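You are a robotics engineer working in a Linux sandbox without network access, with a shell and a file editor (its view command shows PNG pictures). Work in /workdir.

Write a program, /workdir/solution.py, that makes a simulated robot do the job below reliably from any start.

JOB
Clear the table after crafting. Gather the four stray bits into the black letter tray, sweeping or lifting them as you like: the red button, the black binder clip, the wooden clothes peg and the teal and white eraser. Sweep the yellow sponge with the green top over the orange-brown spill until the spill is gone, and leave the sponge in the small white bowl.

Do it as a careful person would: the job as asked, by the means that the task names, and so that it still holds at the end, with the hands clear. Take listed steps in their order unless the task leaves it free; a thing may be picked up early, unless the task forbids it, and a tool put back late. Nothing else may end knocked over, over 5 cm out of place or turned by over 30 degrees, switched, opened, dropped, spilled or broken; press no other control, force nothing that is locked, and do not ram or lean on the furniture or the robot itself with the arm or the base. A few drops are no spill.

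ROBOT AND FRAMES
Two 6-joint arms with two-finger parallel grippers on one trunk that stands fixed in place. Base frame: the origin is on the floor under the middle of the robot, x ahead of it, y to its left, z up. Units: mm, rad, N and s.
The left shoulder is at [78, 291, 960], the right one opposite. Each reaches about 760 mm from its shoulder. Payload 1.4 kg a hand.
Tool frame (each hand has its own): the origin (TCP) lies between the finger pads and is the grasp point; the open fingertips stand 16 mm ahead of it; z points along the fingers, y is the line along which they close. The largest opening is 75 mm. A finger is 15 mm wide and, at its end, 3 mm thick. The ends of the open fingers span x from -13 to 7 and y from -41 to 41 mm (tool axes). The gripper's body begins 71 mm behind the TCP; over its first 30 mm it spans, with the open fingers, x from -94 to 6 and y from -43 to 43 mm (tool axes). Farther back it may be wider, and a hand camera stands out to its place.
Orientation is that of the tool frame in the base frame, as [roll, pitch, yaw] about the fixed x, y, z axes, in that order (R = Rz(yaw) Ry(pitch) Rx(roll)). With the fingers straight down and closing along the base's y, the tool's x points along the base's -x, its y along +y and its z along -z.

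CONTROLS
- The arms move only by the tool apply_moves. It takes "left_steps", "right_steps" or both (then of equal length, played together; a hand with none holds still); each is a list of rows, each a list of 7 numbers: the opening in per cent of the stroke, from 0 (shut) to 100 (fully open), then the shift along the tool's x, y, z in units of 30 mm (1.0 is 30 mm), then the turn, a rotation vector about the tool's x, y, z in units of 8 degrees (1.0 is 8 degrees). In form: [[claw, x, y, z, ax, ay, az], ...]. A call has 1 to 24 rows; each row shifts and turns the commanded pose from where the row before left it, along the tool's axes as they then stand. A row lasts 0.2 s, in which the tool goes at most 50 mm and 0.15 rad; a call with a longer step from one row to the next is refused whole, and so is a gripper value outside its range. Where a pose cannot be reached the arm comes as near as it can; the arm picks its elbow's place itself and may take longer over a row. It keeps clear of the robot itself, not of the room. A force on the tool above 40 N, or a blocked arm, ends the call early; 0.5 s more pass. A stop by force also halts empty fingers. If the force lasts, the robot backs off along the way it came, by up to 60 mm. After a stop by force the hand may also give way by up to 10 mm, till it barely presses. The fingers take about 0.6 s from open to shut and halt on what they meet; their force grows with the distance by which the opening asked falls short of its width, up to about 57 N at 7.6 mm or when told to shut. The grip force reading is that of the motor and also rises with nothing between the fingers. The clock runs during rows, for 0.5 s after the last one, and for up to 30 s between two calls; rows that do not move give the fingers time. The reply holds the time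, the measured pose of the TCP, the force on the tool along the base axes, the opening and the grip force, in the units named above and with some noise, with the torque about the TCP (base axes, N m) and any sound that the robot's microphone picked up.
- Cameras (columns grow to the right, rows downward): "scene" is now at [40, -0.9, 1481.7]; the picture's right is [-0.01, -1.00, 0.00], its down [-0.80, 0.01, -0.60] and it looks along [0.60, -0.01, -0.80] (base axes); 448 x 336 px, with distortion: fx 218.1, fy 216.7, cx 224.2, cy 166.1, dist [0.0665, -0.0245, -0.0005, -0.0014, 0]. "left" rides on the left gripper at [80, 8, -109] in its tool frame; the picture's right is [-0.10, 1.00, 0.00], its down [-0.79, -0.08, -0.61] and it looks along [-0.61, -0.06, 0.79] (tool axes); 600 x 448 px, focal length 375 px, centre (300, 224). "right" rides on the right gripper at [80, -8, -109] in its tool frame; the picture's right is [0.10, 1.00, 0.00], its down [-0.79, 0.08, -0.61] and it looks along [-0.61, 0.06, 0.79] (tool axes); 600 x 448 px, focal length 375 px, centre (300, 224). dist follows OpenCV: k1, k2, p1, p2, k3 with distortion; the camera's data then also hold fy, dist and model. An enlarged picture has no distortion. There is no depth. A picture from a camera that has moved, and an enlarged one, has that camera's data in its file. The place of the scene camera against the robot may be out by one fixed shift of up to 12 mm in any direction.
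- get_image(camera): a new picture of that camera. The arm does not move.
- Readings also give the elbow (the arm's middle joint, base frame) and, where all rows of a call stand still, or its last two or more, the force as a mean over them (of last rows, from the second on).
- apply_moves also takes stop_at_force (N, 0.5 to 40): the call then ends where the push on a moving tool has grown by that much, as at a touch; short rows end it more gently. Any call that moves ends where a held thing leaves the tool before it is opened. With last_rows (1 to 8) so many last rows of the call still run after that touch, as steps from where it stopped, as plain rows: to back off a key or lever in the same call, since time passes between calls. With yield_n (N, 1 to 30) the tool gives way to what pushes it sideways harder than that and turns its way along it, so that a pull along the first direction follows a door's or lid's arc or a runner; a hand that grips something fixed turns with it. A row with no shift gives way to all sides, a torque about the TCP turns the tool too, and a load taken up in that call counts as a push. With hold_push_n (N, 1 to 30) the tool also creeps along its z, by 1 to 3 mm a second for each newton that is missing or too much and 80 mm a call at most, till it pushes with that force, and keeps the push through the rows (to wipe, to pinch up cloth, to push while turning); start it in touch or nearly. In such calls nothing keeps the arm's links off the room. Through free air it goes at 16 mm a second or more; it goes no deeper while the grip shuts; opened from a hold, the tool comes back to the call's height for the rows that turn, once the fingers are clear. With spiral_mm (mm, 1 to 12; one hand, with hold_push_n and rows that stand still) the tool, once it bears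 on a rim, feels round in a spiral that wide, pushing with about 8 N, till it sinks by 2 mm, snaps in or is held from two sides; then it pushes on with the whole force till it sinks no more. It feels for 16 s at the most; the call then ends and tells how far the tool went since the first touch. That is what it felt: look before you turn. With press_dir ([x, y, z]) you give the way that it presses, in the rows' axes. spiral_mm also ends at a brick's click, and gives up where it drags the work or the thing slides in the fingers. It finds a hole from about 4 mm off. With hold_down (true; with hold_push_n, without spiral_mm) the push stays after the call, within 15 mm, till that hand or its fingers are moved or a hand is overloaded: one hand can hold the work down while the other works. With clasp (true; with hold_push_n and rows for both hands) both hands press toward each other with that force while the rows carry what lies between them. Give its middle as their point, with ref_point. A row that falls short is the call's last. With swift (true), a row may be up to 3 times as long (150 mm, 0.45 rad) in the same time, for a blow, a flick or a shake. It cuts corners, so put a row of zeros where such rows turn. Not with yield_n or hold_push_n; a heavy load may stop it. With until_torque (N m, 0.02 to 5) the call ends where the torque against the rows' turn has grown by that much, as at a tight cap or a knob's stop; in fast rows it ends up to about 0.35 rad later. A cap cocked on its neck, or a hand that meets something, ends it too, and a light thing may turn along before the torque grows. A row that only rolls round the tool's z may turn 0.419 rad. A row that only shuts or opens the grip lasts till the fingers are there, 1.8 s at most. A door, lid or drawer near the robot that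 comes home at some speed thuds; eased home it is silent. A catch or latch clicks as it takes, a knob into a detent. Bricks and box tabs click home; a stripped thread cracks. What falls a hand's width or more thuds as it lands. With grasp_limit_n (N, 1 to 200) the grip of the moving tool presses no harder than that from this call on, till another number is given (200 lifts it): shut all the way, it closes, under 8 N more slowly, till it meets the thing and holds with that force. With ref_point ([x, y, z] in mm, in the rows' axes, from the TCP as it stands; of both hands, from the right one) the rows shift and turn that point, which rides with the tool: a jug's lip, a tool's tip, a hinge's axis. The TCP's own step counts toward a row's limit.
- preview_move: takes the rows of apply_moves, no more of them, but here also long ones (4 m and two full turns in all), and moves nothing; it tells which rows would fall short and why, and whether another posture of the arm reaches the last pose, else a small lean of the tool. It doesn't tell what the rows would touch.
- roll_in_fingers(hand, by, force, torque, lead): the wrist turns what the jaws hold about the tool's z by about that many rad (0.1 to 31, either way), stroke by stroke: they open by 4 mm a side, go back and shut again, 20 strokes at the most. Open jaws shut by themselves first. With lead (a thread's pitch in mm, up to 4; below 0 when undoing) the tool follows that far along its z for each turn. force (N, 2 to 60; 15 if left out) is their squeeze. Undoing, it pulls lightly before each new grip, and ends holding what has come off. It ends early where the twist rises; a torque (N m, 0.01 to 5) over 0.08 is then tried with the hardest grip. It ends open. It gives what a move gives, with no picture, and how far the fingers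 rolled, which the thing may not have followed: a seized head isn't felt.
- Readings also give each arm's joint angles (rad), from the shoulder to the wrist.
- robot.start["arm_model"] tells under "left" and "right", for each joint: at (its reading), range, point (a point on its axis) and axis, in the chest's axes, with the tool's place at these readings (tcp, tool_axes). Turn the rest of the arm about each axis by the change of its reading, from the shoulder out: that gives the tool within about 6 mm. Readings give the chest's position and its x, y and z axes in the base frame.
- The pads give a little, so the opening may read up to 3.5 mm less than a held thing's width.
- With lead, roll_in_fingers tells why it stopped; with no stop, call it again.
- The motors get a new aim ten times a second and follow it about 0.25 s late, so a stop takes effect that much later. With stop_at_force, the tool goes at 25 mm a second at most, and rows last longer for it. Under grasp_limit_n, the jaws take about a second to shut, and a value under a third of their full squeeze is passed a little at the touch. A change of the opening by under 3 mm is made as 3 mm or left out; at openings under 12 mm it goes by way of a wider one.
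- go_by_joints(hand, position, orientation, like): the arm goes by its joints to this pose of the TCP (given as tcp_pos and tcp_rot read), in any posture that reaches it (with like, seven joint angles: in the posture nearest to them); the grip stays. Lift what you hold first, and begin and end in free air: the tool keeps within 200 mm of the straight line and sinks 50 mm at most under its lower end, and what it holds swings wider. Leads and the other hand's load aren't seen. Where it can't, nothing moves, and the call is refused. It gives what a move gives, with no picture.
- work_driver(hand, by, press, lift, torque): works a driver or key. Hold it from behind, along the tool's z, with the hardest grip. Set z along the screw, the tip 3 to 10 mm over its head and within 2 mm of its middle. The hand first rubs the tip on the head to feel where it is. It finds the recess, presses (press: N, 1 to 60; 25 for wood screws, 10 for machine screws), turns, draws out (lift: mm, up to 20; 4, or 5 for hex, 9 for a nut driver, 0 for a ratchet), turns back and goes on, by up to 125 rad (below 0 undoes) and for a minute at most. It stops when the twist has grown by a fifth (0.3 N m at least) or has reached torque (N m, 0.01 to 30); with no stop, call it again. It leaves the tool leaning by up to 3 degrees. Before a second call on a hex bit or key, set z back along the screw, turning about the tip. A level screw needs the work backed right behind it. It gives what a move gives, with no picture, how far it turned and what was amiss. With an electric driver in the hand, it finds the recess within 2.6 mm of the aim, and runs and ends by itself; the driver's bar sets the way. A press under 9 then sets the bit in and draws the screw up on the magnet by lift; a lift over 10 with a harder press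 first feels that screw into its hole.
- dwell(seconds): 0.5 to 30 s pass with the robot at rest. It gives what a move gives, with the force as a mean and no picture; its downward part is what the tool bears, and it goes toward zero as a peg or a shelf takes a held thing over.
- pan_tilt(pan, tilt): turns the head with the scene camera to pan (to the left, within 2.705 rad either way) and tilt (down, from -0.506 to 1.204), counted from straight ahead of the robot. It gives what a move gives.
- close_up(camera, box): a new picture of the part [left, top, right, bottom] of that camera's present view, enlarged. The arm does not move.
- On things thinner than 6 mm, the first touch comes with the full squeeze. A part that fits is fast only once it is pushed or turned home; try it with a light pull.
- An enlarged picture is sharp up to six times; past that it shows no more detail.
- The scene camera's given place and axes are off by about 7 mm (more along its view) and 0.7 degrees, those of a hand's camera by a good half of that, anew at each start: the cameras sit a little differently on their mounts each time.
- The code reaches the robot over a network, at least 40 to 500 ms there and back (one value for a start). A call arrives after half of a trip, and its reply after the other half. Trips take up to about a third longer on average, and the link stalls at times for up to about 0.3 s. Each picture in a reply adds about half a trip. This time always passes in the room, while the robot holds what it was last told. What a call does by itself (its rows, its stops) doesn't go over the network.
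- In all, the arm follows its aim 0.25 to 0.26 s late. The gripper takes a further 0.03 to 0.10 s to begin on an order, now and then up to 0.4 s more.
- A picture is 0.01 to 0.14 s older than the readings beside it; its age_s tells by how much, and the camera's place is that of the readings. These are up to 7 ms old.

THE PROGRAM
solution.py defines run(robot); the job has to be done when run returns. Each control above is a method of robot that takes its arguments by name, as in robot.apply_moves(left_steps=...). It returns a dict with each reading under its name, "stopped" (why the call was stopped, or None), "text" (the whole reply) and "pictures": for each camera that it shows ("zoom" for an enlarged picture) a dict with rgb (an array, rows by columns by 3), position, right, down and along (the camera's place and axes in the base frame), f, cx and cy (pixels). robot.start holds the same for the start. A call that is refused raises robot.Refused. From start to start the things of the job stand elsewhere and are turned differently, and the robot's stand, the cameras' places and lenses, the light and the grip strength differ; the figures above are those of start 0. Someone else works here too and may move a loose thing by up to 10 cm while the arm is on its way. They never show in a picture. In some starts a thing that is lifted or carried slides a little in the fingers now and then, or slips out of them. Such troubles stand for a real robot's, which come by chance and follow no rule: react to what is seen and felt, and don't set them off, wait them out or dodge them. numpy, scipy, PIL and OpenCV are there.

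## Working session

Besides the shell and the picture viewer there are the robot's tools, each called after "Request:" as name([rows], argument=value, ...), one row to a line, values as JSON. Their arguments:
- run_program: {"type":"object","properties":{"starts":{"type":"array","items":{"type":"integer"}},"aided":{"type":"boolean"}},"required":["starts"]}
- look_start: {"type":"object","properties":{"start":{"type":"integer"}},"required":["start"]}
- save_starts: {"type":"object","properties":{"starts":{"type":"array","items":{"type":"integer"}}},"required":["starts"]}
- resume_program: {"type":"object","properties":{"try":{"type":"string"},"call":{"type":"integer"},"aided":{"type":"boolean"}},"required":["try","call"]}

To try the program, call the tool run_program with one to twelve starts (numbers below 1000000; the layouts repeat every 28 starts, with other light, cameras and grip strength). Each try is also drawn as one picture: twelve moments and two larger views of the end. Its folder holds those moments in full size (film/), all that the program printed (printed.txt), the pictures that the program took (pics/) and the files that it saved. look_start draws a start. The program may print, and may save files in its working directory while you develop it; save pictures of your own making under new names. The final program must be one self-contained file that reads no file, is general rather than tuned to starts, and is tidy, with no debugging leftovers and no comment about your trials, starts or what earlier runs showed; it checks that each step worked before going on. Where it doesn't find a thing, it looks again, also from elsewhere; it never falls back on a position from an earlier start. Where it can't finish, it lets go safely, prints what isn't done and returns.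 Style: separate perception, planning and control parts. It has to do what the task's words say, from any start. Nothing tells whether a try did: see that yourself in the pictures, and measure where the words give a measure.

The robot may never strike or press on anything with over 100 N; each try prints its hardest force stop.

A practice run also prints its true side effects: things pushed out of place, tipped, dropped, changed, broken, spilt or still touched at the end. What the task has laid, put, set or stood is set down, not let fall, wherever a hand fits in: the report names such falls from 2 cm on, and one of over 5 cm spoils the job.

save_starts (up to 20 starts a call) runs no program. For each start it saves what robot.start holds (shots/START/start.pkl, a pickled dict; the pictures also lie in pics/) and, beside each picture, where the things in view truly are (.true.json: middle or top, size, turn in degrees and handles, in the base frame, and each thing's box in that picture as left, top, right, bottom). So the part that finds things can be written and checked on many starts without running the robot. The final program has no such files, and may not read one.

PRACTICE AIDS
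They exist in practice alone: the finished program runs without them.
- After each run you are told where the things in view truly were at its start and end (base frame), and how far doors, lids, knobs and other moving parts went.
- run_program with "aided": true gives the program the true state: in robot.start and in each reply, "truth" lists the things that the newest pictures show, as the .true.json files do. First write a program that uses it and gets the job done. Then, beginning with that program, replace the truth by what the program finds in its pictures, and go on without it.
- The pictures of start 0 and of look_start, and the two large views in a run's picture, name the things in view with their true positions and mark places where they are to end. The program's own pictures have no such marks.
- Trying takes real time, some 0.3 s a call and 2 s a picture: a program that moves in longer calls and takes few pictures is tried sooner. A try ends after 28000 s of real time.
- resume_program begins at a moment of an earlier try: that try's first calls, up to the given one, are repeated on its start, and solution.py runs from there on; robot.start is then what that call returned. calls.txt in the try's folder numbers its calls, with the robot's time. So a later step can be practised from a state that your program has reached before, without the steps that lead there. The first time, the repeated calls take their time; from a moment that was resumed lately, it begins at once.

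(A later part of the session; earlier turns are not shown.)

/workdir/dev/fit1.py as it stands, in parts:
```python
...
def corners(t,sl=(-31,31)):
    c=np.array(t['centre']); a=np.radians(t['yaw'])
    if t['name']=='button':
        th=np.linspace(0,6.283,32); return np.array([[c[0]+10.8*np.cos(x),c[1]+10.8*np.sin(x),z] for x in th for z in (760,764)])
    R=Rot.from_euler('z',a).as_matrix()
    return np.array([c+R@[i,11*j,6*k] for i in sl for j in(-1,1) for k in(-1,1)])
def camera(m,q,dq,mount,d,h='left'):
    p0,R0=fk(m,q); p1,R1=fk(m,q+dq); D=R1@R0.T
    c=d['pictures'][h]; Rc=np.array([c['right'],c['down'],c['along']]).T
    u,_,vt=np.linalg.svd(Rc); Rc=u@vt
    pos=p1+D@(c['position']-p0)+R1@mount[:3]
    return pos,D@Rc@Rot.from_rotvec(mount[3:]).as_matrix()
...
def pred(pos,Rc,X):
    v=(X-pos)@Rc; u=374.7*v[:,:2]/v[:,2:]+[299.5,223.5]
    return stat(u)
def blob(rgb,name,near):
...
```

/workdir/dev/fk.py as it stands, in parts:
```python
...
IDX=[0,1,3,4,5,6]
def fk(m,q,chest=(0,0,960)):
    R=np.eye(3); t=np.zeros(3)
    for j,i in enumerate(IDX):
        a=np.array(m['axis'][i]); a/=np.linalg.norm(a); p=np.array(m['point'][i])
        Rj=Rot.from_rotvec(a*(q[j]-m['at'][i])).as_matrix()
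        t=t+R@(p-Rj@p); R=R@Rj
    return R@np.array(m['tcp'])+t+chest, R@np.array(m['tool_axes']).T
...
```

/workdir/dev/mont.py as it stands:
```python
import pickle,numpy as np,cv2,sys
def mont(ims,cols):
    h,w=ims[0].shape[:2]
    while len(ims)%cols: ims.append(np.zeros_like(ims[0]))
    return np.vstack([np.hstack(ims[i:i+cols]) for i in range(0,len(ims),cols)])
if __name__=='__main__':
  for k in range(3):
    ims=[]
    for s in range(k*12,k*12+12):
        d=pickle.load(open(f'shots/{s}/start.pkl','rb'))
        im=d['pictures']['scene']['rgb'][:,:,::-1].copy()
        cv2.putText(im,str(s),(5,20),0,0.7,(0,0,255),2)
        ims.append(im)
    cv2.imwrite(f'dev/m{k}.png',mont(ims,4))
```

```bash
cd /workdir; cat > dev/fit2.py <<'E'
import sys; sys.path.insert(0,'dev')
from fit1 import *
for s in (0,14,17):
    L=pickle.load(open(f'runs/005_start{s}/log.pkl','rb')); m=L[0]['arm_model']['left']
    obs=[]
    for i,d in enumerate(L):
        if d.get('cam')!='left': continue
        q=np.array(d['left_joint angles'])[IDX]
        for t in d['truth']:
            if t['name'] in('button','eraser'):
                X=corners(t,(-29,6)); b=pred(*camera(m,q,np.zeros(6),np.zeros(6),d),X)
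                B=blob(d['pictures']['left']['rgb'],t['name'],b)
                if B is not None and abs(B[2]/b[2]-1)<0.13: obs.append((i,d,q,t,B,t['name']))
    def res(x):
        r=[]
        for i,d,q,t,B,n in obs:
            pos,R=camera(m,q,x[:6],x[6:12],d)
            X=corners(t,(-29+x[15],6+x[16]))
            if n=='eraser': X[:,:2]+=x[17:19]
            b=pred(pos+x[12:15],R,X)-B
            r+=[b[0],b[1],0.5*(b[2]-x[19 if n=='eraser' else 20])]
        return np.r_[r,x[:6]/0.05,x[6:9]/2,x[9:12]/0.008,x[12:15]/10,x[15:17]/5,x[17:19]/.4,x[19:]/2]
    E=np.r_[[.001]*6,[.1]*3,[.001]*3,[.1]*9]
    f=least_squares(res,np.zeros(21),loss='soft_l1',x_scale=E,jac=lambda x:np.array([(res(x+e)-res(x-e))/(2*e.sum()) for e in np.diag(E)]).T,max_nfev=15)
    r=f.fun[:3*len(obs)].reshape(-1,3); sd=np.sqrt(np.diag(np.linalg.inv(f.jac.T@f.jac)))
    print(s,len(obs),'dq deg',np.degrees(f.x[:6]),'sd',np.degrees(sd[:6]),'\n  mount',f.x[6:9],np.degrees(f.x[9:12]),'base',f.x[12:15],sd[12:15],f.x[15:],'rms',np.sqrt((r**2).mean(0)))
    for o in obs[::6]:
        p0,R0=fk(m,o[2]); p1,R1=fk(m,o[2]+f.x[:6]); print('    ',p0,p1+f.x[12:15]-p0,np.degrees(Rot.from_matrix(R1@R0.T).as_rotvec()))
E
python3 dev/fit2.py
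```

```text
0 38 dq deg [-0.602  3.572 -0.189  2.642 -0.612  0.903] sd [0.516 0.517 0.457 0.318 0.187 0.702] 
  mount [-1.708  4.555 -0.622] [-0.132 -0.095 -0.795] base [22.022 -2.85  11.772] [1.885 3.043 3.614] [ 2.171 -0.276 -0.094 -0.023  1.156  2.325] rms [0.813 0.839 0.702]
     [325.625 336.76  925.853] [ 8.581 -2.499 -0.868] [-0.629  6.021  1.542]
     [345.151 275.153 851.619] [ 5.202 -1.037 -1.149] [-0.076  6.057  1.536]
     [380.127 226.86  853.646] [ 6.354  0.197 -5.42 ] [-0.039  6.054  1.533]
     [385.054 201.605 925.806] [10.693  0.602 -4.74 ] [0.58  6.032 1.537]
     [455.08  230.487 790.86 ] [ 1.283  3.81  -9.221] [0.785 6.008 1.507]
     [500.728 145.178 796.183] [  3.542   5.14  -14.987] [0.861 5.996 1.498]
     [408.973 176.402 877.954] [ 7.745  2.887 -6.961] [1.138 5.954 1.498]
14 46 dq deg [-0.577 -1.887  1.207  2.366  0.425 -1.443] sd [0.511 0.627 0.332 0.233 0.159 0.519] 
  mount [ 7.815 -0.599  0.313] [-0.442 -0.541 -0.155] base [10.731 -5.52  -5.781] [1.789 2.86  3.299] [ 0.474 -1.387 -0.001  0.048  0.41   1.65 ] rms [0.999 0.934 0.547]
     [457.78  287.812 932.724] [-2.581  1.135  0.8  ] [ 0.629  1.616 -0.871]
     [413.009 233.854 852.807] [-0.397  3.25   2.477] [ 0.838  1.518 -0.871]
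     [388.359 176.707 854.411] [-1.501  3.41   1.676] [ 0.842  1.52  -0.868]
     [336.649 352.635 926.555] [-4.048 -1.871 -0.398] [ 0.274  1.717 -0.877]
     [358.74  265.386 853.054] [-3.68  -0.444  0.287] [ 0.43   1.686 -0.869]
     [461.151 386.757 920.291] [-3.2   -1.377  4.037] [ 0.139  1.727 -0.881]
     [262.155 197.535 924.904] [-0.591  5.348 -1.32 ] [ 1.118  1.326 -0.875]
     [401.079 299.934 958.059] [-4.319  0.106  2.112] [ 0.405  1.697 -0.87 ]
17 25 dq deg [-2.399  1.201 -0.148  0.053 -3.343  1.519] sd [0.61  0.666 0.327 0.336 0.198 0.457] 
  mount [-1.322  0.068  0.392] [-0.348 -0.047 -0.101] base [ 1.843 -5.167  1.287] [1.211 4.094 3.929] [ 4.522  1.383 -0.016 -0.142  1.039  3.132] rms [1.003 0.652 0.746]
     [431.158 231.028 855.135] [-0.706  1.807 -7.742] [-2.908  2.027  3.9  ]
     [343.137 152.475 926.914] [ 5.058 -3.224 -2.071] [-2.725  2.233  3.947]
     [424.374 336.465 850.803] [-0.144 -0.937 -5.04 ] [-3.443  0.737  3.951]
     [554.43  266.744 871.383] [ 2.62   5.31  -5.504] [-3.4    1.052  3.863]
     [497.017 268.255 797.627] [ 0.222  2.374 -5.744] [-3.362  1.232  3.816]
```

```bash
cd /workdir
cat > dev/xlib.py <<'E'
import numpy as np, pickle
from scipy.spatial.transform import Rotation as Rot
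np.set_printoptions(precision=2,suppress=True,linewidth=160)
DOWN=np.diag([-1.,1,-1]); IDX=[0,1,3,4,5,6]
def rot(v): return Rot.from_rotvec(v).as_matrix()
def rvec(R): return Rot.from_matrix(R).as_rotvec()
def Rz(a): return rot([0,0,a])
def pose(r,h): return np.array(r[h+'_tcp_pos']), Rot.from_euler('xyz',r[h+'_tcp_rot']).as_matrix()
class Kin:
    def __init__(s,start,h):
        m=start['arm_model'][h]; c=np.array(start['chest position']); s.q0=np.array(m['at'])[IDX]; s.lim=np.array(m['range'])[IDX]
        s.P=np.array(m['point'])[IDX]+c; A=np.array(m['axis'])[IDX]; s.A=A/np.linalg.norm(A,axis=1,keepdims=True)
        s.tcp=np.array(m['tcp'])+c; s.R=Rot.from_matrix(np.array(m['tool_axes']).T).as_matrix()
    def fk(s,q,jac=False):
        Rs=rot(s.A*(q-s.q0)[:,None]); R=np.eye(3); t=np.zeros(3); ax=[];pt=[]
        for Rj,p,a in zip(Rs,s.P,s.A):
            ax.append(R@a); pt.append(R@p+t); t=t+R@(p-Rj@p); R=R@Rj
        p=R@s.tcp+t
        if jac: return p,R@s.R,np.vstack([np.cross(ax,p-np.array(pt)).T,200*np.array(ax).T])
        return p,R@s.R
    def ik(s,p,R,q):
        lo=s.lim[:,0]+.05; hi=s.lim[:,1]-.05; lo[2]=0.45
        for i in range(60):
            a,B,J=s.fk(q,True); e=np.r_[p-a,200*rvec(R@B.T)]
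            if np.abs(e).max()<0.05: return q
            d=np.linalg.solve(J.T@J+25*np.eye(6),J.T@e); q=np.clip(q+d/max(1,np.abs(d).max()/.5),lo,hi)
        return None
class X:
    def __init__(s,robot):
        s.robot=robot; s.r=robot.start; s.log=[dict(robot.start,tag='start')]
        s.K={h:Kin(s.r,h) for h in('left','right')}
        s.cmd={h:pose(s.r,h) for h in s.K}; s.claw={'left':100,'right':100}
    def q(s,h): return np.array(s.r[h+'_joint angles'])[IDX]
    def solve(s,h,p,yaw,lean=None):
        K=s.K[h]; d=p[:2]-K.P[0,:2]; az=np.arctan2(d[1],d[0])
        for l in ([lean] if lean is not None else np.arange(0,0.8,0.07)):
            R=rot(-l*np.array([-np.sin(az),np.cos(az),0]))@Rz(yaw)@DOWN
            q=np.array([az*K.A[0,2],.5,1.5,1.1,1.57,np.clip((yaw-az)*-K.A[0,2],-2,2)])
            q=K.ik(p,R,q)
            if q is not None: return q
    def play(s,h,poses,**kw):
        p,R=s.cmd[h]; rows=[]
        for a,B in poses:
            rows.append([float(s.claw[h]),*(R.T@(a-p)/30),*(rvec(R.T@B)/np.radians(8))]); p,R=a,B
        s.cmd[h]=(p,R)
        for i in range(0,len(rows),24):
            s.r=s.robot.apply_moves(**{h+'_steps':rows[i:i+24]},**kw)
            if s.r['stopped']: print('STOP',s.r['stopped']); s.cmd[h]=pose(s.r,h); break
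        return s.r
    def goq(s,h,q1,**kw):
        K=s.K[h]; q0=K.ik(*s.cmd[h],s.q(h)); 
        if q0 is None: q0=s.q(h)
        n=1
        while True:
            P=[K.fk(q0+(q1-q0)*t) for t in np.linspace(0,1,n+1)]
            if all(np.linalg.norm(a[0]-b[0])<42 and np.linalg.norm(rvec(a[1].T@b[1]))<.135 for a,b in zip(P,P[1:])): break
            n+=1
        return s.play(h,P[1:],**kw)
    def go(s,h,p,yaw=0,lean=None,claw=None,**kw):
        if claw is not None: s.claw[h]=claw
        q=s.solve(h,np.array(p,float),yaw,lean)
        if q is None: print('unreachable',p,yaw); return None
        return s.goq(h,q,**kw)
    def line(s,h,d,step=40,claw=None,**kw):
        if claw is not None: s.claw[h]=claw
        p,R=s.cmd[h]; d=np.array(d,float); n=int(max(1,np.ceil(np.linalg.norm(d)/step)))
        return s.play(h,[(p+d*(i+1)/n,R) for i in range(n)],**kw)
    def still(s,h,n=1,claw=None,**kw):
        if claw is not None: s.claw[h]=claw
        s.r=s.robot.apply_moves(**{h+'_steps':[[s.claw[h],0,0,0,0,0,0]]*n},**kw); return s.r
    def pic(s,cam,tag='',box=None):
        r=s.robot.get_image(camera=cam) if box is None else s.robot.close_up(camera=cam,box=box)
        d={k:v for k,v in s.r.items() if k not in('pictures','truth')}
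        d.update(pictures=r['pictures'],truth=r.get('truth'),tag=tag,cam=cam)
        s.log.append(d); return r
    def show(s,h,tag=''):
        r=s.r; print(tag,r['clock'],r[h+'_tcp_pos'],r[h+'_tcp_rot'],'F',r[h+'_contact_force'],'gap',r[h+'_finger_gap'],r[h+'_grip_force'])
    def save(s): pickle.dump(s.log,open('log.pkl','wb'))
def proj(p,X):
    d=np.array(X)-p['position']; return np.array([p['cx']+p['f']*(d@p['right'])/(d@p['along']),p['cy']+p['f']*(d@p['down'])/(d@p['along'])])
E
cat > solution.py <<'E'
import sys; sys.path.insert(0,'/workdir/dev')
from xlib import *
def run(robot):
    x=X(robot)
    x.go('left',[200,520,1017]); x.go('right',[200,-560,1017])
    x.r=robot.pan_tilt(pan=0,tilt=1.0)
    r=x.pic('scene','scene'); T={t['name']:t for t in r['truth']}; sc=r['pictures']['scene']
    for name in ('binder clip','clothes peg'):
        c=np.array(T[name]['centre']); az=np.arctan2(c[1]-300,c[0]-60)
        for dy in (-1.7,0,1.7):
            yaw=az+dy
            if x.go('left',np.r_[c[:2],870]-Rz(yaw)@[30,0,0],yaw) is None: continue
            x.show('left'); p=x.pic('left',name)['pictures']['left']; u=proj(p,c); u=np.clip(u,[90,67],[510,381])
            x.pic('left',name+' zoom',[int(v) for v in np.r_[u-[90,67],u+[90,67]]])
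    K=x.K['left']
    for q6 in (0,1.57,-1.57):
        q=np.array([0.6,0.0,2.2,-0.9,1.57,q6]); p,R=K.fk(q); print(p,R[:,2])
        x.goq('left',q); x.show('left'); u=proj(sc,p-R[:,2]*60); u=np.clip(u,[80,60],[368,276])
        x.pic('scene','grip',[int(v) for v in np.r_[u-[80,60],u+[80,60]]])
    x.save()
E
python3 - <<'E'
import sys; sys.path.insert(0,'/workdir/dev')
from xlib import *
d=pickle.load(open('/workdir/shots/0/start.pkl','rb'))
class Rb: start=d
x=X(Rb)
for h,p in(('left',[646,210,776]),('left',[300,100,880]),('right',[649,-230,850]),('right',[200,-560,1017]),('left',[200,520,1017])):
  for y in(-1.5,0,1.5):
    q=x.solve(h,np.array(p,float),y); print(h,p,y,q, None if q is None else np.degrees(np.arccos(-x.K[h].fk(q)[1][2,2])))
print(x.K['left'].fk(np.array([0.6,0.0,2.2,-0.9,1.57,0])))
E
```

```text
left [646, 210, 776] -1.5 [ 0.23  1.26  0.69  0.84  1.6  -1.27] 20.057079591622248
left [646, 210, 776] 0 [0.14 1.23 0.74 0.68 1.57 0.14] 28.07719022613386
left [646, 210, 776] 1.5 [0.07 1.29 0.62 0.95 1.55 1.57] 16.043307821974814
left [300, 100, 880] -1.5 [ 0.79  0.34  1.83  0.97  1.57 -0.71] 5.1069653737448624e-05
left [300, 100, 880] 0 [0.61 0.35 1.82 0.98 1.57 0.61] 4.088318974474033e-05
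left [300, 100, 880] 1.5 None None
right [649, -230, 850] -1.5 [0.04 1.12 0.68 0.99 1.54 1.54] 20.055022742205047
right [649, -230, 850] 0 [0.11 1.22 0.46 0.97 1.57 0.11] 28.0784395272934
right [649, -230, 850] 1.5 [ 0.2   1.08  0.78  0.86  1.6  -1.31] 24.064657859840448
right [200, -560, 1017] -1.5 [-1.13  0.19  1.46  1.42  1.57  0.37] 4.01127100717217
right [200, -560, 1017] 0 [-0.96  0.19  1.47  1.48  1.57 -0.96] 0.0006222955750399576
right [200, -560, 1017] 1.5 None None
left [200, 520, 1017] -1.5 None None
left [200, 520, 1017] 0 [-0.87  0.06  1.61  1.46  1.57 -0.87] 0.0007917934724438431
left [200, 520, 1017] 1.5 [-1.07  0.11  1.56  1.47  1.57  0.43] 0.0005852529604258122
(array([ 470.03,   19.48, 1150.41]), array([[ 0.22,  0.57,  0.79],
       [-0.15,  0.82, -0.54],
       [-0.96,  0.  ,  0.27]]))
```

Request:
run_program(starts=[8], aided=true)

```text
start 8: the program ran to its end; ended at 46 s after 29 calls; force stops 0; side effects: none; picture: runs/006_start8/film.png
truly, at the start (base frame, mm): button middle [440.0, 264.0, 762.0], turned -119.0 degrees; letter tray middle [440.0, 0.0, 792.0], turned -90.0 degrees; binder clip middle [305.0, 222.0, 772.0], turned -45.0 degrees; clothes peg middle [470.0, 207.0, 765.0], turned 2.0 degrees; eraser middle [396.0, 339.0, 766.0], turned 21.0 degrees; sponge middle [398.0, -421.0, 776.0]; small bowl middle [537.0, -287.0, 783.0], turned 85.0 degrees; binder clip jaw middle [317.0, 225.0, 772.0], turned to -0.0 degrees (shut 0.0, open 40.0); clothes peg jaw middle [475.0, 215.0, 765.0], turned to -0.0 degrees (shut 0.0, open 22.0)
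truly, at the end (base frame, mm): button middle [440.0, 264.0, 762.0], turned -119.0 degrees; letter tray middle [440.0, 0.0, 792.0], turned -90.0 degrees; binder clip middle [305.0, 222.0, 772.0], turned -45.0 degrees; clothes peg middle [470.0, 207.0, 765.0], turned 2.0 degrees; eraser middle [396.0, 339.0, 766.0], turned 21.0 degrees; sponge middle [398.0, -421.0, 776.0]; small bowl middle [537.0, -287.0, 783.0], turned 85.0 degrees
truly, parts that move: binder clip jaw turns from 0 (shut) to 40 (open) degrees: -0 at the start, -0 to -0 on the way, -0 at the end; clothes peg jaw turns from 0 (shut) to 22 (open) degrees: -0 at the start, -0 to -0 on the way, -0 at the end
 10.8 [316.5, 250.1, 870.0] [-3.14, 0.002, 1.141] F [4.1, -0.6, 0.8] gap 75.0 0.0
 14.4 [274.8, 229.7, 869.1] [-3.14, 0.0, 2.822] F [-2.0, 1.2, -0.4] gap 75.0 0.1
 18.0 [300.0, 190.5, 868.5] [3.138, -0.004, -1.761] F [0.7, -0.7, -0.6] gap 75.0 0.1
 24.7 [480.2, 234.4, 872.3] [3.135, -0.004, 1.222] F [-5.4, 0.4, -0.5] gap 75.0 0.1
 28.3 [440.4, 211.3, 873.2] [3.14, 0.005, 2.906] F [-8.8, 0.9, 0.5] gap 75.0 0.1
 32.0 [465.5, 173.9, 865.0] [3.128, 0.004, -1.677] F [0.4, -0.9, -0.8] gap 75.0 0.1
[ 469.72   19.54 1150.24] [ 0.79 -0.54  0.27]
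 37.2 [472.7, 18.9, 1147.2] [-0.019, 1.314, -0.62] F [3.8, -0.9, -1.3] gap 75.0 0.1
[ 435.06  -10.19 1192.66] [ 0.79 -0.54  0.27]
 40.5 [436.5, -11.8, 1190.8] [-1.304, 0.009, -2.171] F [2.7, -1.1, 0.0] gap 75.0 0.0
[ 484.89   62.55 1192.71] [ 0.79 -0.54  0.27]
 46.1 [485.3, 60.8, 1191.6] [1.304, 0.007, 0.967] F [4.3, -0.9, 0.1] gap 75.0 0.1
```

```bash
cd /workdir; cat > dev/show.py <<'E'
import pickle,numpy as np,cv2,sys,glob
sys.path.insert(0,'/workdir/dev')
from mont import mont
def last(n=1): return sorted(glob.glob('/workdir/runs/*_start*'))[-n]
if __name__=='__main__':
    run=sys.argv[1] if sys.argv[1]!='-' else last()
    L=pickle.load(open(run+'/log.pkl','rb')); pat=sys.argv[2].split(','); cols=int(sys.argv[3]); w=int(sys.argv[4])
    ims=[]
    for i,d in enumerate(L):
        if any(p in d['tag'] or p==str(i) for p in pat):
            for p in d['pictures'].values():
                im=cv2.resize(p['rgb'][:,:,::-1],(w,int(w*.747)),interpolation=cv2.INTER_AREA if w<p['rgb'].shape[1] else cv2.INTER_CUBIC)
                cv2.putText(im,f"{i} {d['tag']}",(4,16),0,0.5,(0,255,255),1); ims.append(im)
    cv2.imwrite('/workdir/dev/v.png',mont(ims,cols))
E
python3 dev/show.py - zoom,grip 3 560
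```

```text
(no output)
```

View /workdir/dev/v.png

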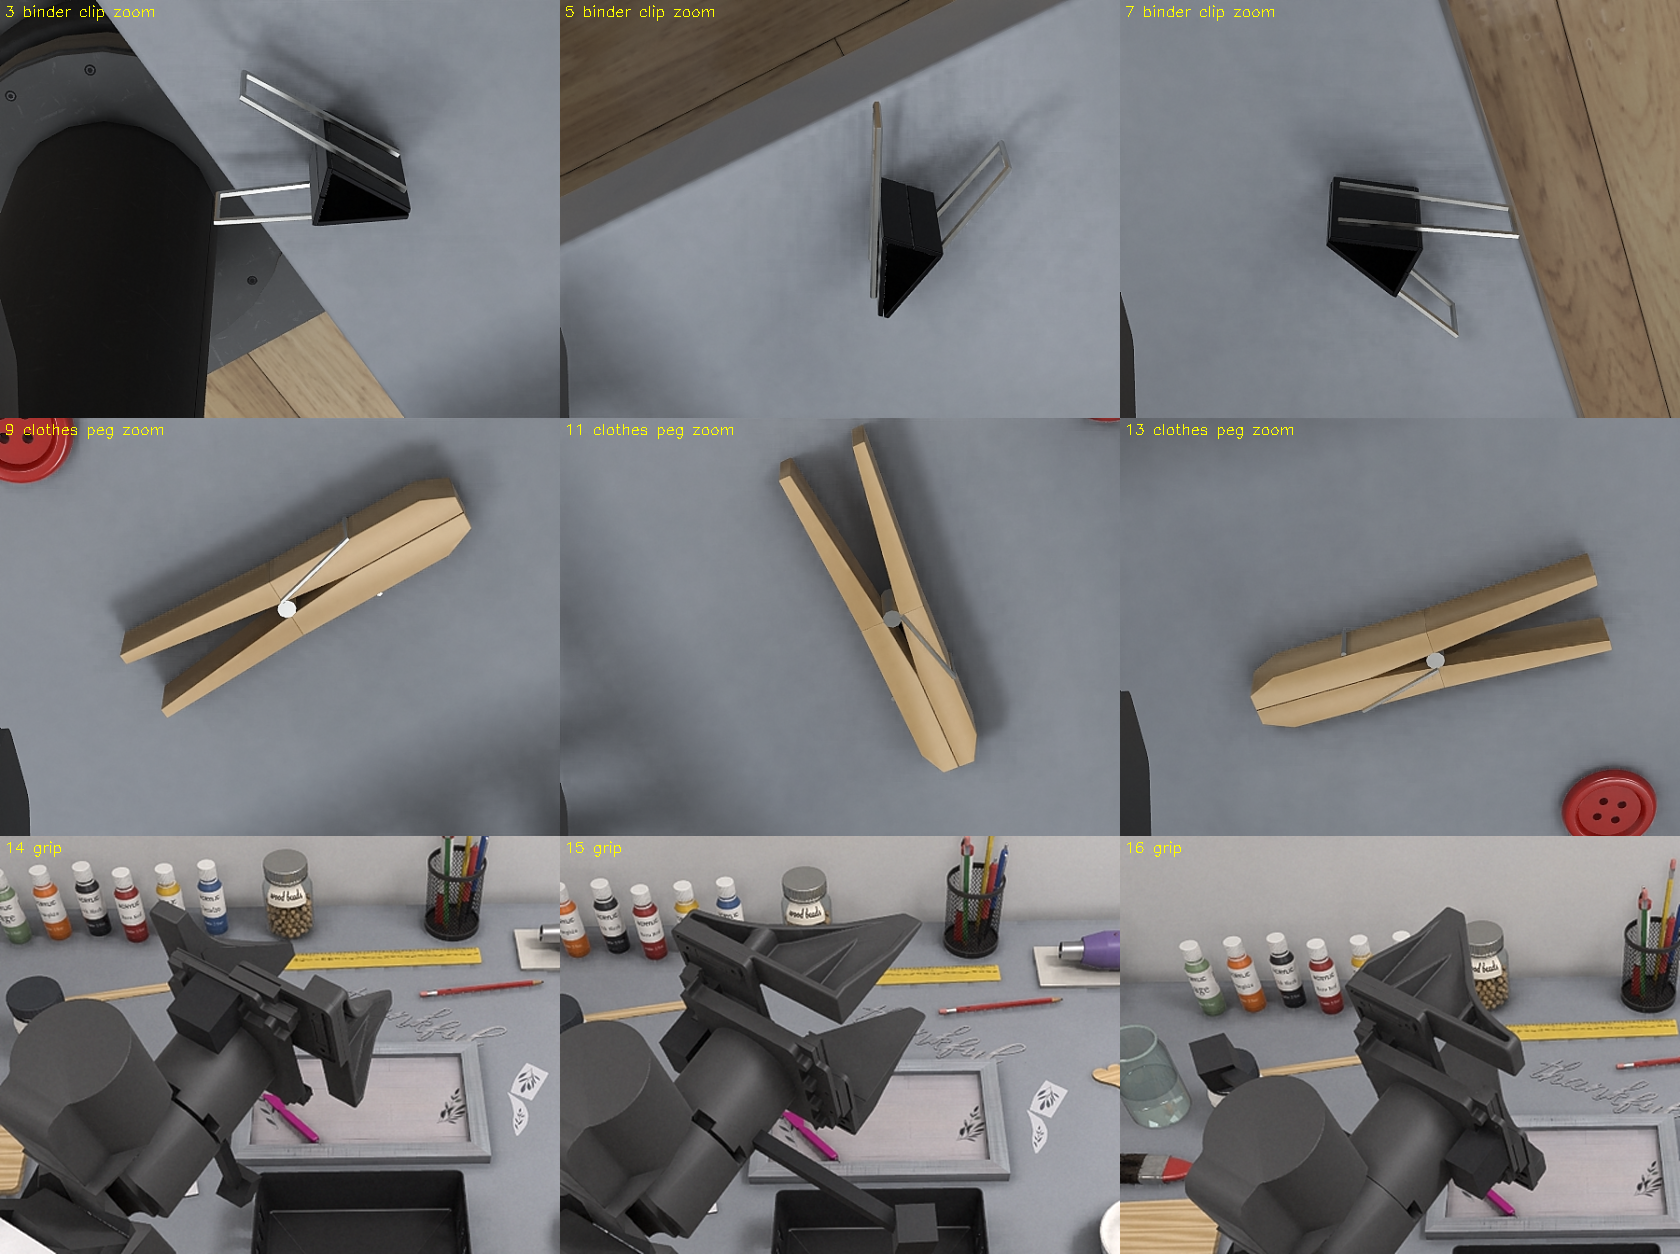

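```bash
cd /workdir; cat >> dev/xlib.py <<'E'
def leanR(K,p,yaw,l):
    d=p[:2]-K.P[0,:2]; az=np.arctan2(d[1],d[0])
    return rot(-l*np.array([-np.sin(az),np.cos(az),0]))@Rz(yaw)@DOWN,az
def viewq(K,c,rel,dist,zmin=865):
    c=np.array(c,float)
    for l in np.arange(0,0.8,0.07):
        d=c[:2]-K.P[0,:2]; az=np.arctan2(d[1],d[0])
        R,az=leanR(K,c,az+rel,l); p=c-R@(np.array([80,0,-110])+dist*np.array([-.37,0,.93]))
        p[2]=max(p[2],zmin)
        q=K.ik(p,R,np.array([az*K.A[0,2],.5,1.5,1.1,1.57,rel*-K.A[0,2]]))
        if q is not None and q[2]>.65: return q
E
cat > solution.py <<'E'
import sys; sys.path.insert(0,'/workdir/dev')
from xlib import *
def run(robot):
    x=X(robot); rng=np.random.default_rng(int(robot.start['left_tcp_pos'][1]*10))
    x.go('left',[200,520,1017]); x.go('right',[200,-560,1017])
    x.r=robot.pan_tilt(pan=0,tilt=1.0)
    r=x.pic('scene','scene'); T={t['name']:t for t in r['truth']}; sc=r['pictures']['scene']
    U=np.array([proj(sc,[a,b,760]) for a in (250,780) for b in (-620,540)]); lo=U.min(0); hi=U.max(0); w=(hi[0]-lo[0])/3
    for k in range(3): x.pic('scene','tile',[int(lo[0]+k*w-3),int(lo[1]),int(lo[0]+(k+1)*w+3),int(hi[1])])
    sp=np.array(T['letter tray']['centre'])+[-50,-200,-32]
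    for h,cs in (('left',[T[n]['centre'] for n in ('button','binder clip','clothes peg','eraser') if n in T]),('right',[T['sponge']['centre'],T['small bowl']['centre'],sp])):
        for k,c in enumerate(cs):
            for rel,dist in ((rng.uniform(.7,1.5)*(-1)**k,300),(rng.uniform(-1.5,1.5),230)):
                q=viewq(x.K[h],c,rel,dist)
                if q is None: print('no view',c); continue
                x.goq(h,q); x.pic(h,h)
        x.go(h,[200,520 if h=='left' else -560,1017])
    if abs(robot.start['left_tcp_pos'][0]-299)<.3:
      K=x.K['left']; x.go('left',[350,300,1000])
      for a in (0,1.57):
        v=np.array([315,0,-400.]); v/=np.linalg.norm(v); z=np.array([0,-1.,0]); R=np.c_[v,np.cross(z,v),z]@Rz(a)
        p=np.array([350,-30,1080.]); q=K.ik(p,R,np.array([.4,.5,1.5,.3,.6,0])); print(q)
        if q is None: continue
        x.goq('left',q); u=proj(sc,p-R[:,2]*60-R[:,0]*20)
        x.pic('scene','grip',[int(v) for v in np.r_[u-[68,51],u+[68,51]]])
    x.save()
E
python3 - <<'E'
import sys; sys.path.insert(0,'/workdir/dev')
from xlib import *
d=pickle.load(open('/workdir/shots/0/start.pkl','rb')); K=Kin(d,'left')
for a in (0,1.57,3.14,-1.57):
    v=np.array([315,0,-400.]); v/=np.linalg.norm(v); z=np.array([0,-1.,0]); R=np.c_[v,np.cross(z,v),z]@Rz(a)
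    print(a,K.ik(np.array([350,-30,1080.]),R,np.array([.4,.5,1.5,.3,.6,0])))
E
```

```text
0 [ 0.56 -0.04  2.3  -0.69  0.56 -0.67]
1.57 None
3.14 None
-1.57 [ 0.47  0.17  2.11 -0.71  0.47  0.9 ]
```

```bash
cd /workdir; sed -i 's/for a in (0,1.57):/for a in (0,-1.57):/' solution.py
```

```text
(no output)
```

Request:
run_program(starts=[0,1,3,4,5,6,7,13], aided=true)

```text
start 0: the program ran to its end; ended at 65 s after 42 calls; force stops 0; side effects: none; picture: runs/007_start0/film.png
truly, at the start (base frame, mm): button middle [384.0, 273.0, 762.0], turned -130.0 degrees; letter tray middle [490.0, 0.0, 792.0], turned -90.0 degrees; binder clip middle [481.0, 316.0, 772.0], turned -79.0 degrees; clothes peg middle [576.0, 182.0, 765.0], turned 148.0 degrees; eraser middle [448.0, 246.0, 766.0], turned 110.0 degrees; sponge middle [433.0, -357.0, 776.0]; small bowl middle [569.0, -405.0, 783.0], turned 102.0 degrees; binder clip jaw middle [493.0, 312.0, 772.0], turned to -0.0 degrees (shut 0.0, open 40.0); clothes peg jaw middle [568.0, 177.0, 765.0], turned to -0.0 degrees (shut 0.0, open 22.0)
truly, at the end (base frame, mm): button middle [384.0, 273.0, 762.0], turned -130.0 degrees; letter tray middle [490.0, 0.0, 792.0], turned -90.0 degrees; binder clip middle [481.0, 316.0, 772.0], turned -79.0 degrees; clothes peg middle [576.0, 182.0, 765.0], turned 148.0 degrees; eraser middle [448.0, 246.0, 766.0], turned 110.0 degrees; sponge middle [433.0, -357.0, 776.0]; small bowl middle [569.0, -405.0, 783.0], turned 102.0 degrees; clothes peg jaw middle [568.0, 177.0, 765.0], turned to -0.0 degrees (shut 0.0, open 22.0)
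truly, parts that move: binder clip jaw turns from 0 (shut) to 40 (open) degrees: -0 at the start, -0 to -0 on the way, -0 at the end; clothes peg jaw turns from 0 (shut) to 22 (open) degrees: -0 at the start, -0 to -0 on the way, -0 at the end; glue gun switch slides from 0 (shut) to 8 (open) mm: 0 at the start, 0 to 0 on the way, 0 at the end; loaded glue stick slides from 0 (shut) to 50 (open) mm: 0 at the start, 0 to 0 on the way, 0 at the end; glue gun trigger slides from 0 (shut) to 12 (open) mm: -0 at the start, -0 to -0 on the way, -0 at the end
[ 0.56 -0.04  2.3  -0.69  0.56 -0.67]
[ 0.47  0.17  2.11 -0.71  0.47  0.9 ]

start 1: the program ran to its end; ended at 49 s after 37 calls; force stops 0; side effects: none; picture: runs/007_start1/film.png
truly, at the start (base frame, mm): button middle [503.0, 125.0, 762.0], turned 96.0 degrees; letter tray middle [477.0, -76.0, 792.0], turned -90.0 degrees; binder clip middle [455.0, 271.0, 772.0], turned 126.0 degrees; clothes peg middle [536.0, 102.0, 765.0], turned 3.0 degrees; eraser middle [375.0, 239.0, 766.0], turned 131.0 degrees; sponge middle [393.0, -370.0, 776.0]; small bowl middle [537.0, -395.0, 783.0], turned 80.0 degrees; binder clip jaw middle [443.0, 269.0, 772.0], turned to -0.0 degrees (shut 0.0, open 40.0)
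truly, at the end (base frame, mm): button middle [503.0, 125.0, 762.0], turned 96.0 degrees; letter tray middle [477.0, -76.0, 792.0], turned -90.0 degrees; binder clip middle [455.0, 271.0, 772.0], turned 126.0 degrees; clothes peg middle [536.0, 102.0, 765.0], turned 3.0 degrees; eraser middle [375.0, 239.0, 766.0], turned 131.0 degrees; sponge middle [393.0, -370.0, 776.0]; small bowl middle [537.0, -395.0, 783.0], turned 80.0 degrees; binder clip jaw middle [443.0, 269.0, 772.0], turned to -0.0 degrees (shut 0.0, open 40.0)
truly, parts that move: binder clip jaw turns from 0 (shut) to 40 (open) degrees: -0 at the start, -0 to -0 on the way, -0 at the end; clothes peg jaw turns from 0 (shut) to 22 (open) degrees: -0 at the start, -0 to -0 on the way, -0 at the end; glue gun switch slides from 0 (shut) to 8 (open) mm: 0 at the start, 0 to 0 on the way, 0 at the end; loaded glue stick slides from 0 (shut) to 50 (open) mm: 0 at the start, 0 to 0 on the way, 0 at the end; glue gun trigger slides from 0 (shut) to 12 (open) mm: -0 at the start, -0 to -0 on the way, -0 at the end

start 3: the program ran to its end; ended at 52 s after 33 calls; force stops 0; side effects: none; picture: runs/007_start3/film.png
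truly, at the start (base frame, mm): button middle [488.0, 140.0, 762.0], turned 65.0 degrees; letter tray middle [490.0, 0.0, 792.0], turned -90.0 degrees; binder clip middle [356.0, 204.0, 772.0], turned -46.0 degrees; eraser middle [447.0, 297.0, 766.0], turned 166.0 degrees; sponge middle [454.0, -443.0, 776.0]; small bowl middle [574.0, -391.0, 783.0], turned -165.0 degrees; binder clip jaw middle [368.0, 207.0, 772.0], turned to -0.0 degrees (shut 0.0, open 40.0)
truly, at the end (base frame, mm): letter tray middle [490.0, 0.0, 792.0], turned -90.0 degrees; eraser middle [447.0, 297.0, 766.0], turned 166.0 degrees; sponge middle [454.0, -443.0, 776.0]; small bowl middle [574.0, -391.0, 783.0], turned -165.0 degrees
truly, parts that move: binder clip jaw turns from 0 (shut) to 40 (open) degrees: -0 at the start, -0 to -0 on the way, -0 at the end; clothes peg jaw turns from 0 (shut) to 22 (open) degrees: -0 at the start, -0 to -0 on the way, -0 at the end; glue gun switch slides from 0 (shut) to 8 (open) mm: 0 at the start, 0 to 0 on the way, 0 at the end; loaded glue stick slides from 0 (shut) to 50 (open) mm: 0 at the start, 0 to 0 on the way, 0 at the end; glue gun trigger slides from 0 (shut) to 12 (open) mm: -0 at the start, -0 to -0 on the way, -0 at the end

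start 4: the program ran to its end; ended at 48 s after 33 calls; force stops 0; side effects: none; picture: runs/007_start4/film.png
truly, at the start (base frame, mm): button middle [498.0, 246.0, 762.0], turned 41.0 degrees; letter tray middle [520.0, 30.0, 792.0], turned -92.0 degrees; clothes peg middle [646.0, 210.0, 765.0], turned -32.0 degrees; eraser middle [547.0, 307.0, 766.0], turned -97.0 degrees; sponge middle [440.0, -371.0, 776.0]; small bowl middle [597.0, -365.0, 783.0], turned -173.0 degrees
truly, at the end (base frame, mm): button middle [498.0, 246.0, 762.0], turned 41.0 degrees; letter tray middle [520.0, 30.0, 792.0], turned -92.0 degrees; binder clip middle [547.0, 229.0, 772.0], turned 58.0 degrees; clothes peg middle [646.0, 210.0, 765.0], turned -32.0 degrees; eraser middle [547.0, 307.0, 766.0], turned -97.0 degrees; sponge middle [440.0, -371.0, 776.0]; small bowl middle [597.0, -365.0, 783.0], turned -173.0 degrees
truly, parts that move: clothes peg jaw turns from 0 (shut) to 22 (open) degrees: -0 at the start, -0 to -0 on the way, -0 at the end; binder clip jaw turns from 0 (shut) to 40 (open) degrees: -0 at the start, -0 to -0 on the way, -0 at the end; glue gun switch slides from 0 (shut) to 8 (open) mm: 0 at the start, 0 to 0 on the way, 0 at the end; loaded glue stick slides from 0 (shut) to 50 (open) mm: 0 at the start, 0 to 0 on the way, 0 at the end; glue gun trigger slides from 0 (shut) to 12 (open) mm: -0 at the start, -0 to -0 on the way, -0 at the end

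start 5: the program ran to its end; ended at 65 s after 37 calls; force stops 0; side effects: none; picture: runs/007_start5/film.png
truly, at the start (base frame, mm): button middle [424.0, 151.0, 762.0], turned -175.0 degrees; letter tray middle [518.0, -18.0, 792.0], turned -76.0 degrees; binder clip middle [535.0, 156.0, 772.0], turned 112.0 degrees; clothes peg middle [463.0, 202.0, 765.0], turned 159.0 degrees; eraser middle [483.0, 332.0, 766.0], turned -7.0 degrees; sponge middle [401.0, -465.0, 776.0]; small bowl middle [584.0, -386.0, 783.0], turned -172.0 degrees; clothes peg jaw middle [455.0, 196.0, 765.0], turned to -0.0 degrees (shut 0.0, open 22.0)
truly, at the end (base frame, mm): button middle [424.0, 151.0, 762.0], turned -175.0 degrees; letter tray middle [518.0, -18.0, 792.0], turned -76.0 degrees; binder clip middle [535.0, 156.0, 772.0], turned 112.0 degrees; clothes peg middle [463.0, 202.0, 765.0], turned 159.0 degrees; eraser middle [483.0, 332.0, 766.0], turned -7.0 degrees; sponge middle [401.0, -465.0, 776.0]; small bowl middle [584.0, -386.0, 783.0], turned -172.0 degrees
truly, parts that move: clothes peg jaw turns from 0 (shut) to 22 (open) degrees: -0 at the start, -0 to -0 on the way, -0 at the end; binder clip jaw turns from 0 (shut) to 40 (open) degrees: -0 at the start, -0 to -0 on the way, -0 at the end; glue gun switch slides from 0 (shut) to 8 (open) mm: 0 at the start, 0 to 0 on the way, 0 at the end; loaded glue stick slides from 0 (shut) to 50 (open) mm: 0 at the start, 0 to 0 on the way, 0 at the end; glue gun trigger slides from 0 (shut) to 12 (open) mm: -0 at the start, -0 to -0 on the way, -0 at the end

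start 6: the program ran to its end; ended at 51 s after 37 calls; force stops 0; side effects: none; picture: runs/007_start6/film.png
truly, at the start (base frame, mm): button middle [376.0, 139.0, 762.0], turned 127.0 degrees; letter tray middle [501.0, -12.0, 792.0], turned -85.0 degrees; binder clip middle [386.0, 289.0, 772.0], turned 95.0 degrees; clothes peg middle [581.0, 146.0, 765.0], turned 163.0 degrees; eraser middle [471.0, 275.0, 766.0], turned 164.0 degrees; sponge middle [415.0, -376.0, 776.0]; small bowl middle [567.0, -432.0, 783.0], turned -46.0 degrees; binder clip jaw middle [375.0, 294.0, 772.0], turned to -0.0 degrees (shut 0.0, open 40.0); clothes peg jaw middle [574.0, 139.0, 765.0], turned to -0.0 degrees (shut 0.0, open 22.0)
truly, at the end (base frame, mm): button middle [376.0, 139.0, 762.0], turned 127.0 degrees; letter tray middle [501.0, -12.0, 792.0], turned -85.0 degrees; binder clip middle [386.0, 289.0, 772.0], turned 95.0 degrees; clothes peg middle [581.0, 146.0, 765.0], turned 163.0 degrees; eraser middle [471.0, 275.0, 766.0], turned 164.0 degrees; sponge middle [415.0, -376.0, 776.0]; small bowl middle [567.0, -432.0, 783.0], turned -46.0 degrees; binder clip jaw middle [375.0, 294.0, 772.0], turned to -0.0 degrees (shut 0.0, open 40.0)
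truly, parts that move: binder clip jaw turns from 0 (shut) to 40 (open) degrees: -0 at the start, -0 to -0 on the way, -0 at the end; clothes peg jaw turns from 0 (shut) to 22 (open) degrees: -0 at the start, -0 to -0 on the way, -0 at the end; glue gun switch slides from 0 (shut) to 8 (open) mm: 0 at the start, 0 to 0 on the way, 0 at the end; loaded glue stick slides from 0 (shut) to 50 (open) mm: 0 at the start, 0 to 0 on the way, 0 at the end; glue gun trigger slides from 0 (shut) to 12 (open) mm: -0 at the start, -0 to -0 on the way, -0 at the end

start 7: the program ran to its end; ended at 54 s after 37 calls; force stops 0; side effects: none; picture: runs/007_start7/film.png
truly, at the start (base frame, mm): button middle [451.0, 211.0, 762.0], turned 39.0 degrees; letter tray middle [520.0, 71.0, 792.0], turned 89.0 degrees; binder clip middle [570.0, 256.0, 772.0], turned 10.0 degrees; clothes peg middle [513.0, 353.0, 765.0], turned -106.0 degrees; eraser middle [433.0, 257.0, 766.0], turned 131.0 degrees; sponge middle [451.0, -369.0, 776.0]; small bowl middle [608.0, -346.0, 783.0], turned 151.0 degrees; clothes peg jaw middle [520.0, 346.0, 765.0], turned to -0.0 degrees (shut 0.0, open 22.0)
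truly, at the end (base frame, mm): button middle [451.0, 211.0, 762.0], turned 39.0 degrees; letter tray middle [520.0, 71.0, 792.0], turned 89.0 degrees; binder clip middle [570.0, 256.0, 772.0], turned 10.0 degrees; clothes peg middle [513.0, 353.0, 765.0], turned -106.0 degrees; eraser middle [433.0, 257.0, 766.0], turned 131.0 degrees; sponge middle [451.0, -369.0, 776.0]; small bowl middle [608.0, -346.0, 783.0], turned 151.0 degrees; clothes peg jaw middle [520.0, 346.0, 765.0], turned to -0.0 degrees (shut 0.0, open 22.0)
truly, parts that move: clothes peg jaw turns from 0 (shut) to 22 (open) degrees: -0 at the start, -0 to -0 on the way, -0 at the end; binder clip jaw turns from 0 (shut) to 40 (open) degrees: -0 at the start, -0 to -0 on the way, -0 at the end; glue gun switch slides from 0 (shut) to 8 (open) mm: 0 at the start, 0 to 0 on the way, 0 at the end; loaded glue stick slides from 0 (shut) to 50 (open) mm: 0 at the start, 0 to 0 on the way, 0 at the end; glue gun trigger slides from 0 (shut) to 12 (open) mm: -0 at the start, -0 to -0 on the way, -0 at the end

start 13: the program ran to its end; ended at 44 s after 33 calls; force stops 0; side effects: none; picture: runs/007_start13/film.png
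truly, at the start (base frame, mm): letter tray middle [542.0, 3.0, 792.0], turned 102.0 degrees; binder clip middle [476.0, 233.0, 772.0], turned -140.0 degrees; clothes peg middle [606.0, 333.0, 765.0], turned -15.0 degrees; eraser middle [460.0, 304.0, 766.0], turned -131.0 degrees; sponge middle [532.0, -455.0, 776.0]; small bowl middle [649.0, -230.0, 783.0], turned -94.0 degrees; binder clip jaw middle [478.0, 221.0, 772.0], turned to -0.0 degrees (shut 0.0, open 40.0)
truly, at the end (base frame, mm): button middle [536.0, 201.0, 762.0], turned 133.0 degrees; letter tray middle [542.0, 3.0, 792.0], turned 102.0 degrees; binder clip middle [476.0, 233.0, 772.0], turned -140.0 degrees; clothes peg middle [606.0, 333.0, 765.0], turned -15.0 degrees; eraser middle [460.0, 304.0, 766.0], turned -131.0 degrees; sponge middle [532.0, -455.0, 776.0]; small bowl middle [649.0, -230.0, 783.0], turned -94.0 degrees
truly, parts that move: binder clip jaw turns from 0 (shut) to 40 (open) degrees: -0 at the start, -0 to -0 on the way, -0 at the end; clothes peg jaw turns from 0 (shut) to 22 (open) degrees: -0 at the start, -0 to -0 on the way, -0 at the end; glue gun switch slides from 0 (shut) to 8 (open) mm: 0 at the start, 0 to 0 on the way, 0 at the end; loaded glue stick slides from 0 (shut) to 50 (open) mm: 0 at the start, 0 to 0 on the way, 0 at the end; glue gun trigger slides from 0 (shut) to 12 (open) mm: -0 at the start, -0 to -0 on the way, -0 at the end
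```

```bash
cd /workdir; cat > dev/v1.py <<'E'
import pickle,numpy as np,cv2,sys
sys.path.insert(0,'dev')
rows=[]
for s in (3,4,13,6):
    L=pickle.load(open(f'runs/007_start{s}/log.pkl','rb'))
    P=[d['pictures']['zoom'] for d in L if d['tag']=='tile']
    print([(p['rgb'].shape,p['f']) for p in P])
    rows.append(np.hstack([cv2.resize(p['rgb'][:,:,::-1],(448,336)) for p in P]))
L=pickle.load(open(f'runs/007_start0/log.pkl','rb'))
g=[cv2.resize(d['pictures']['zoom']['rgb'][:,:,::-1],(672,504),interpolation=cv2.INTER_CUBIC) for d in L if d['tag']=='grip']
g=[(255*(i/255.)**.6).astype(np.uint8) for i in g]
cv2.imwrite('dev/v.png',np.vstack(rows+[np.hstack(g)]))
E
python3 dev/v1.py
```

```text
[((333, 448, 3), 636.4), ((333, 448, 3), 634.3), ((333, 448, 3), 637.4)]
[((333, 448, 3), 630.2), ((333, 448, 3), 628.3), ((333, 448, 3), 631.6)]
[((333, 448, 3), 632.5), ((333, 448, 3), 630.5), ((333, 448, 3), 633.5)]
[((333, 448, 3), 629.2), ((333, 448, 3), 627.0), ((333, 448, 3), 630.2)]
```

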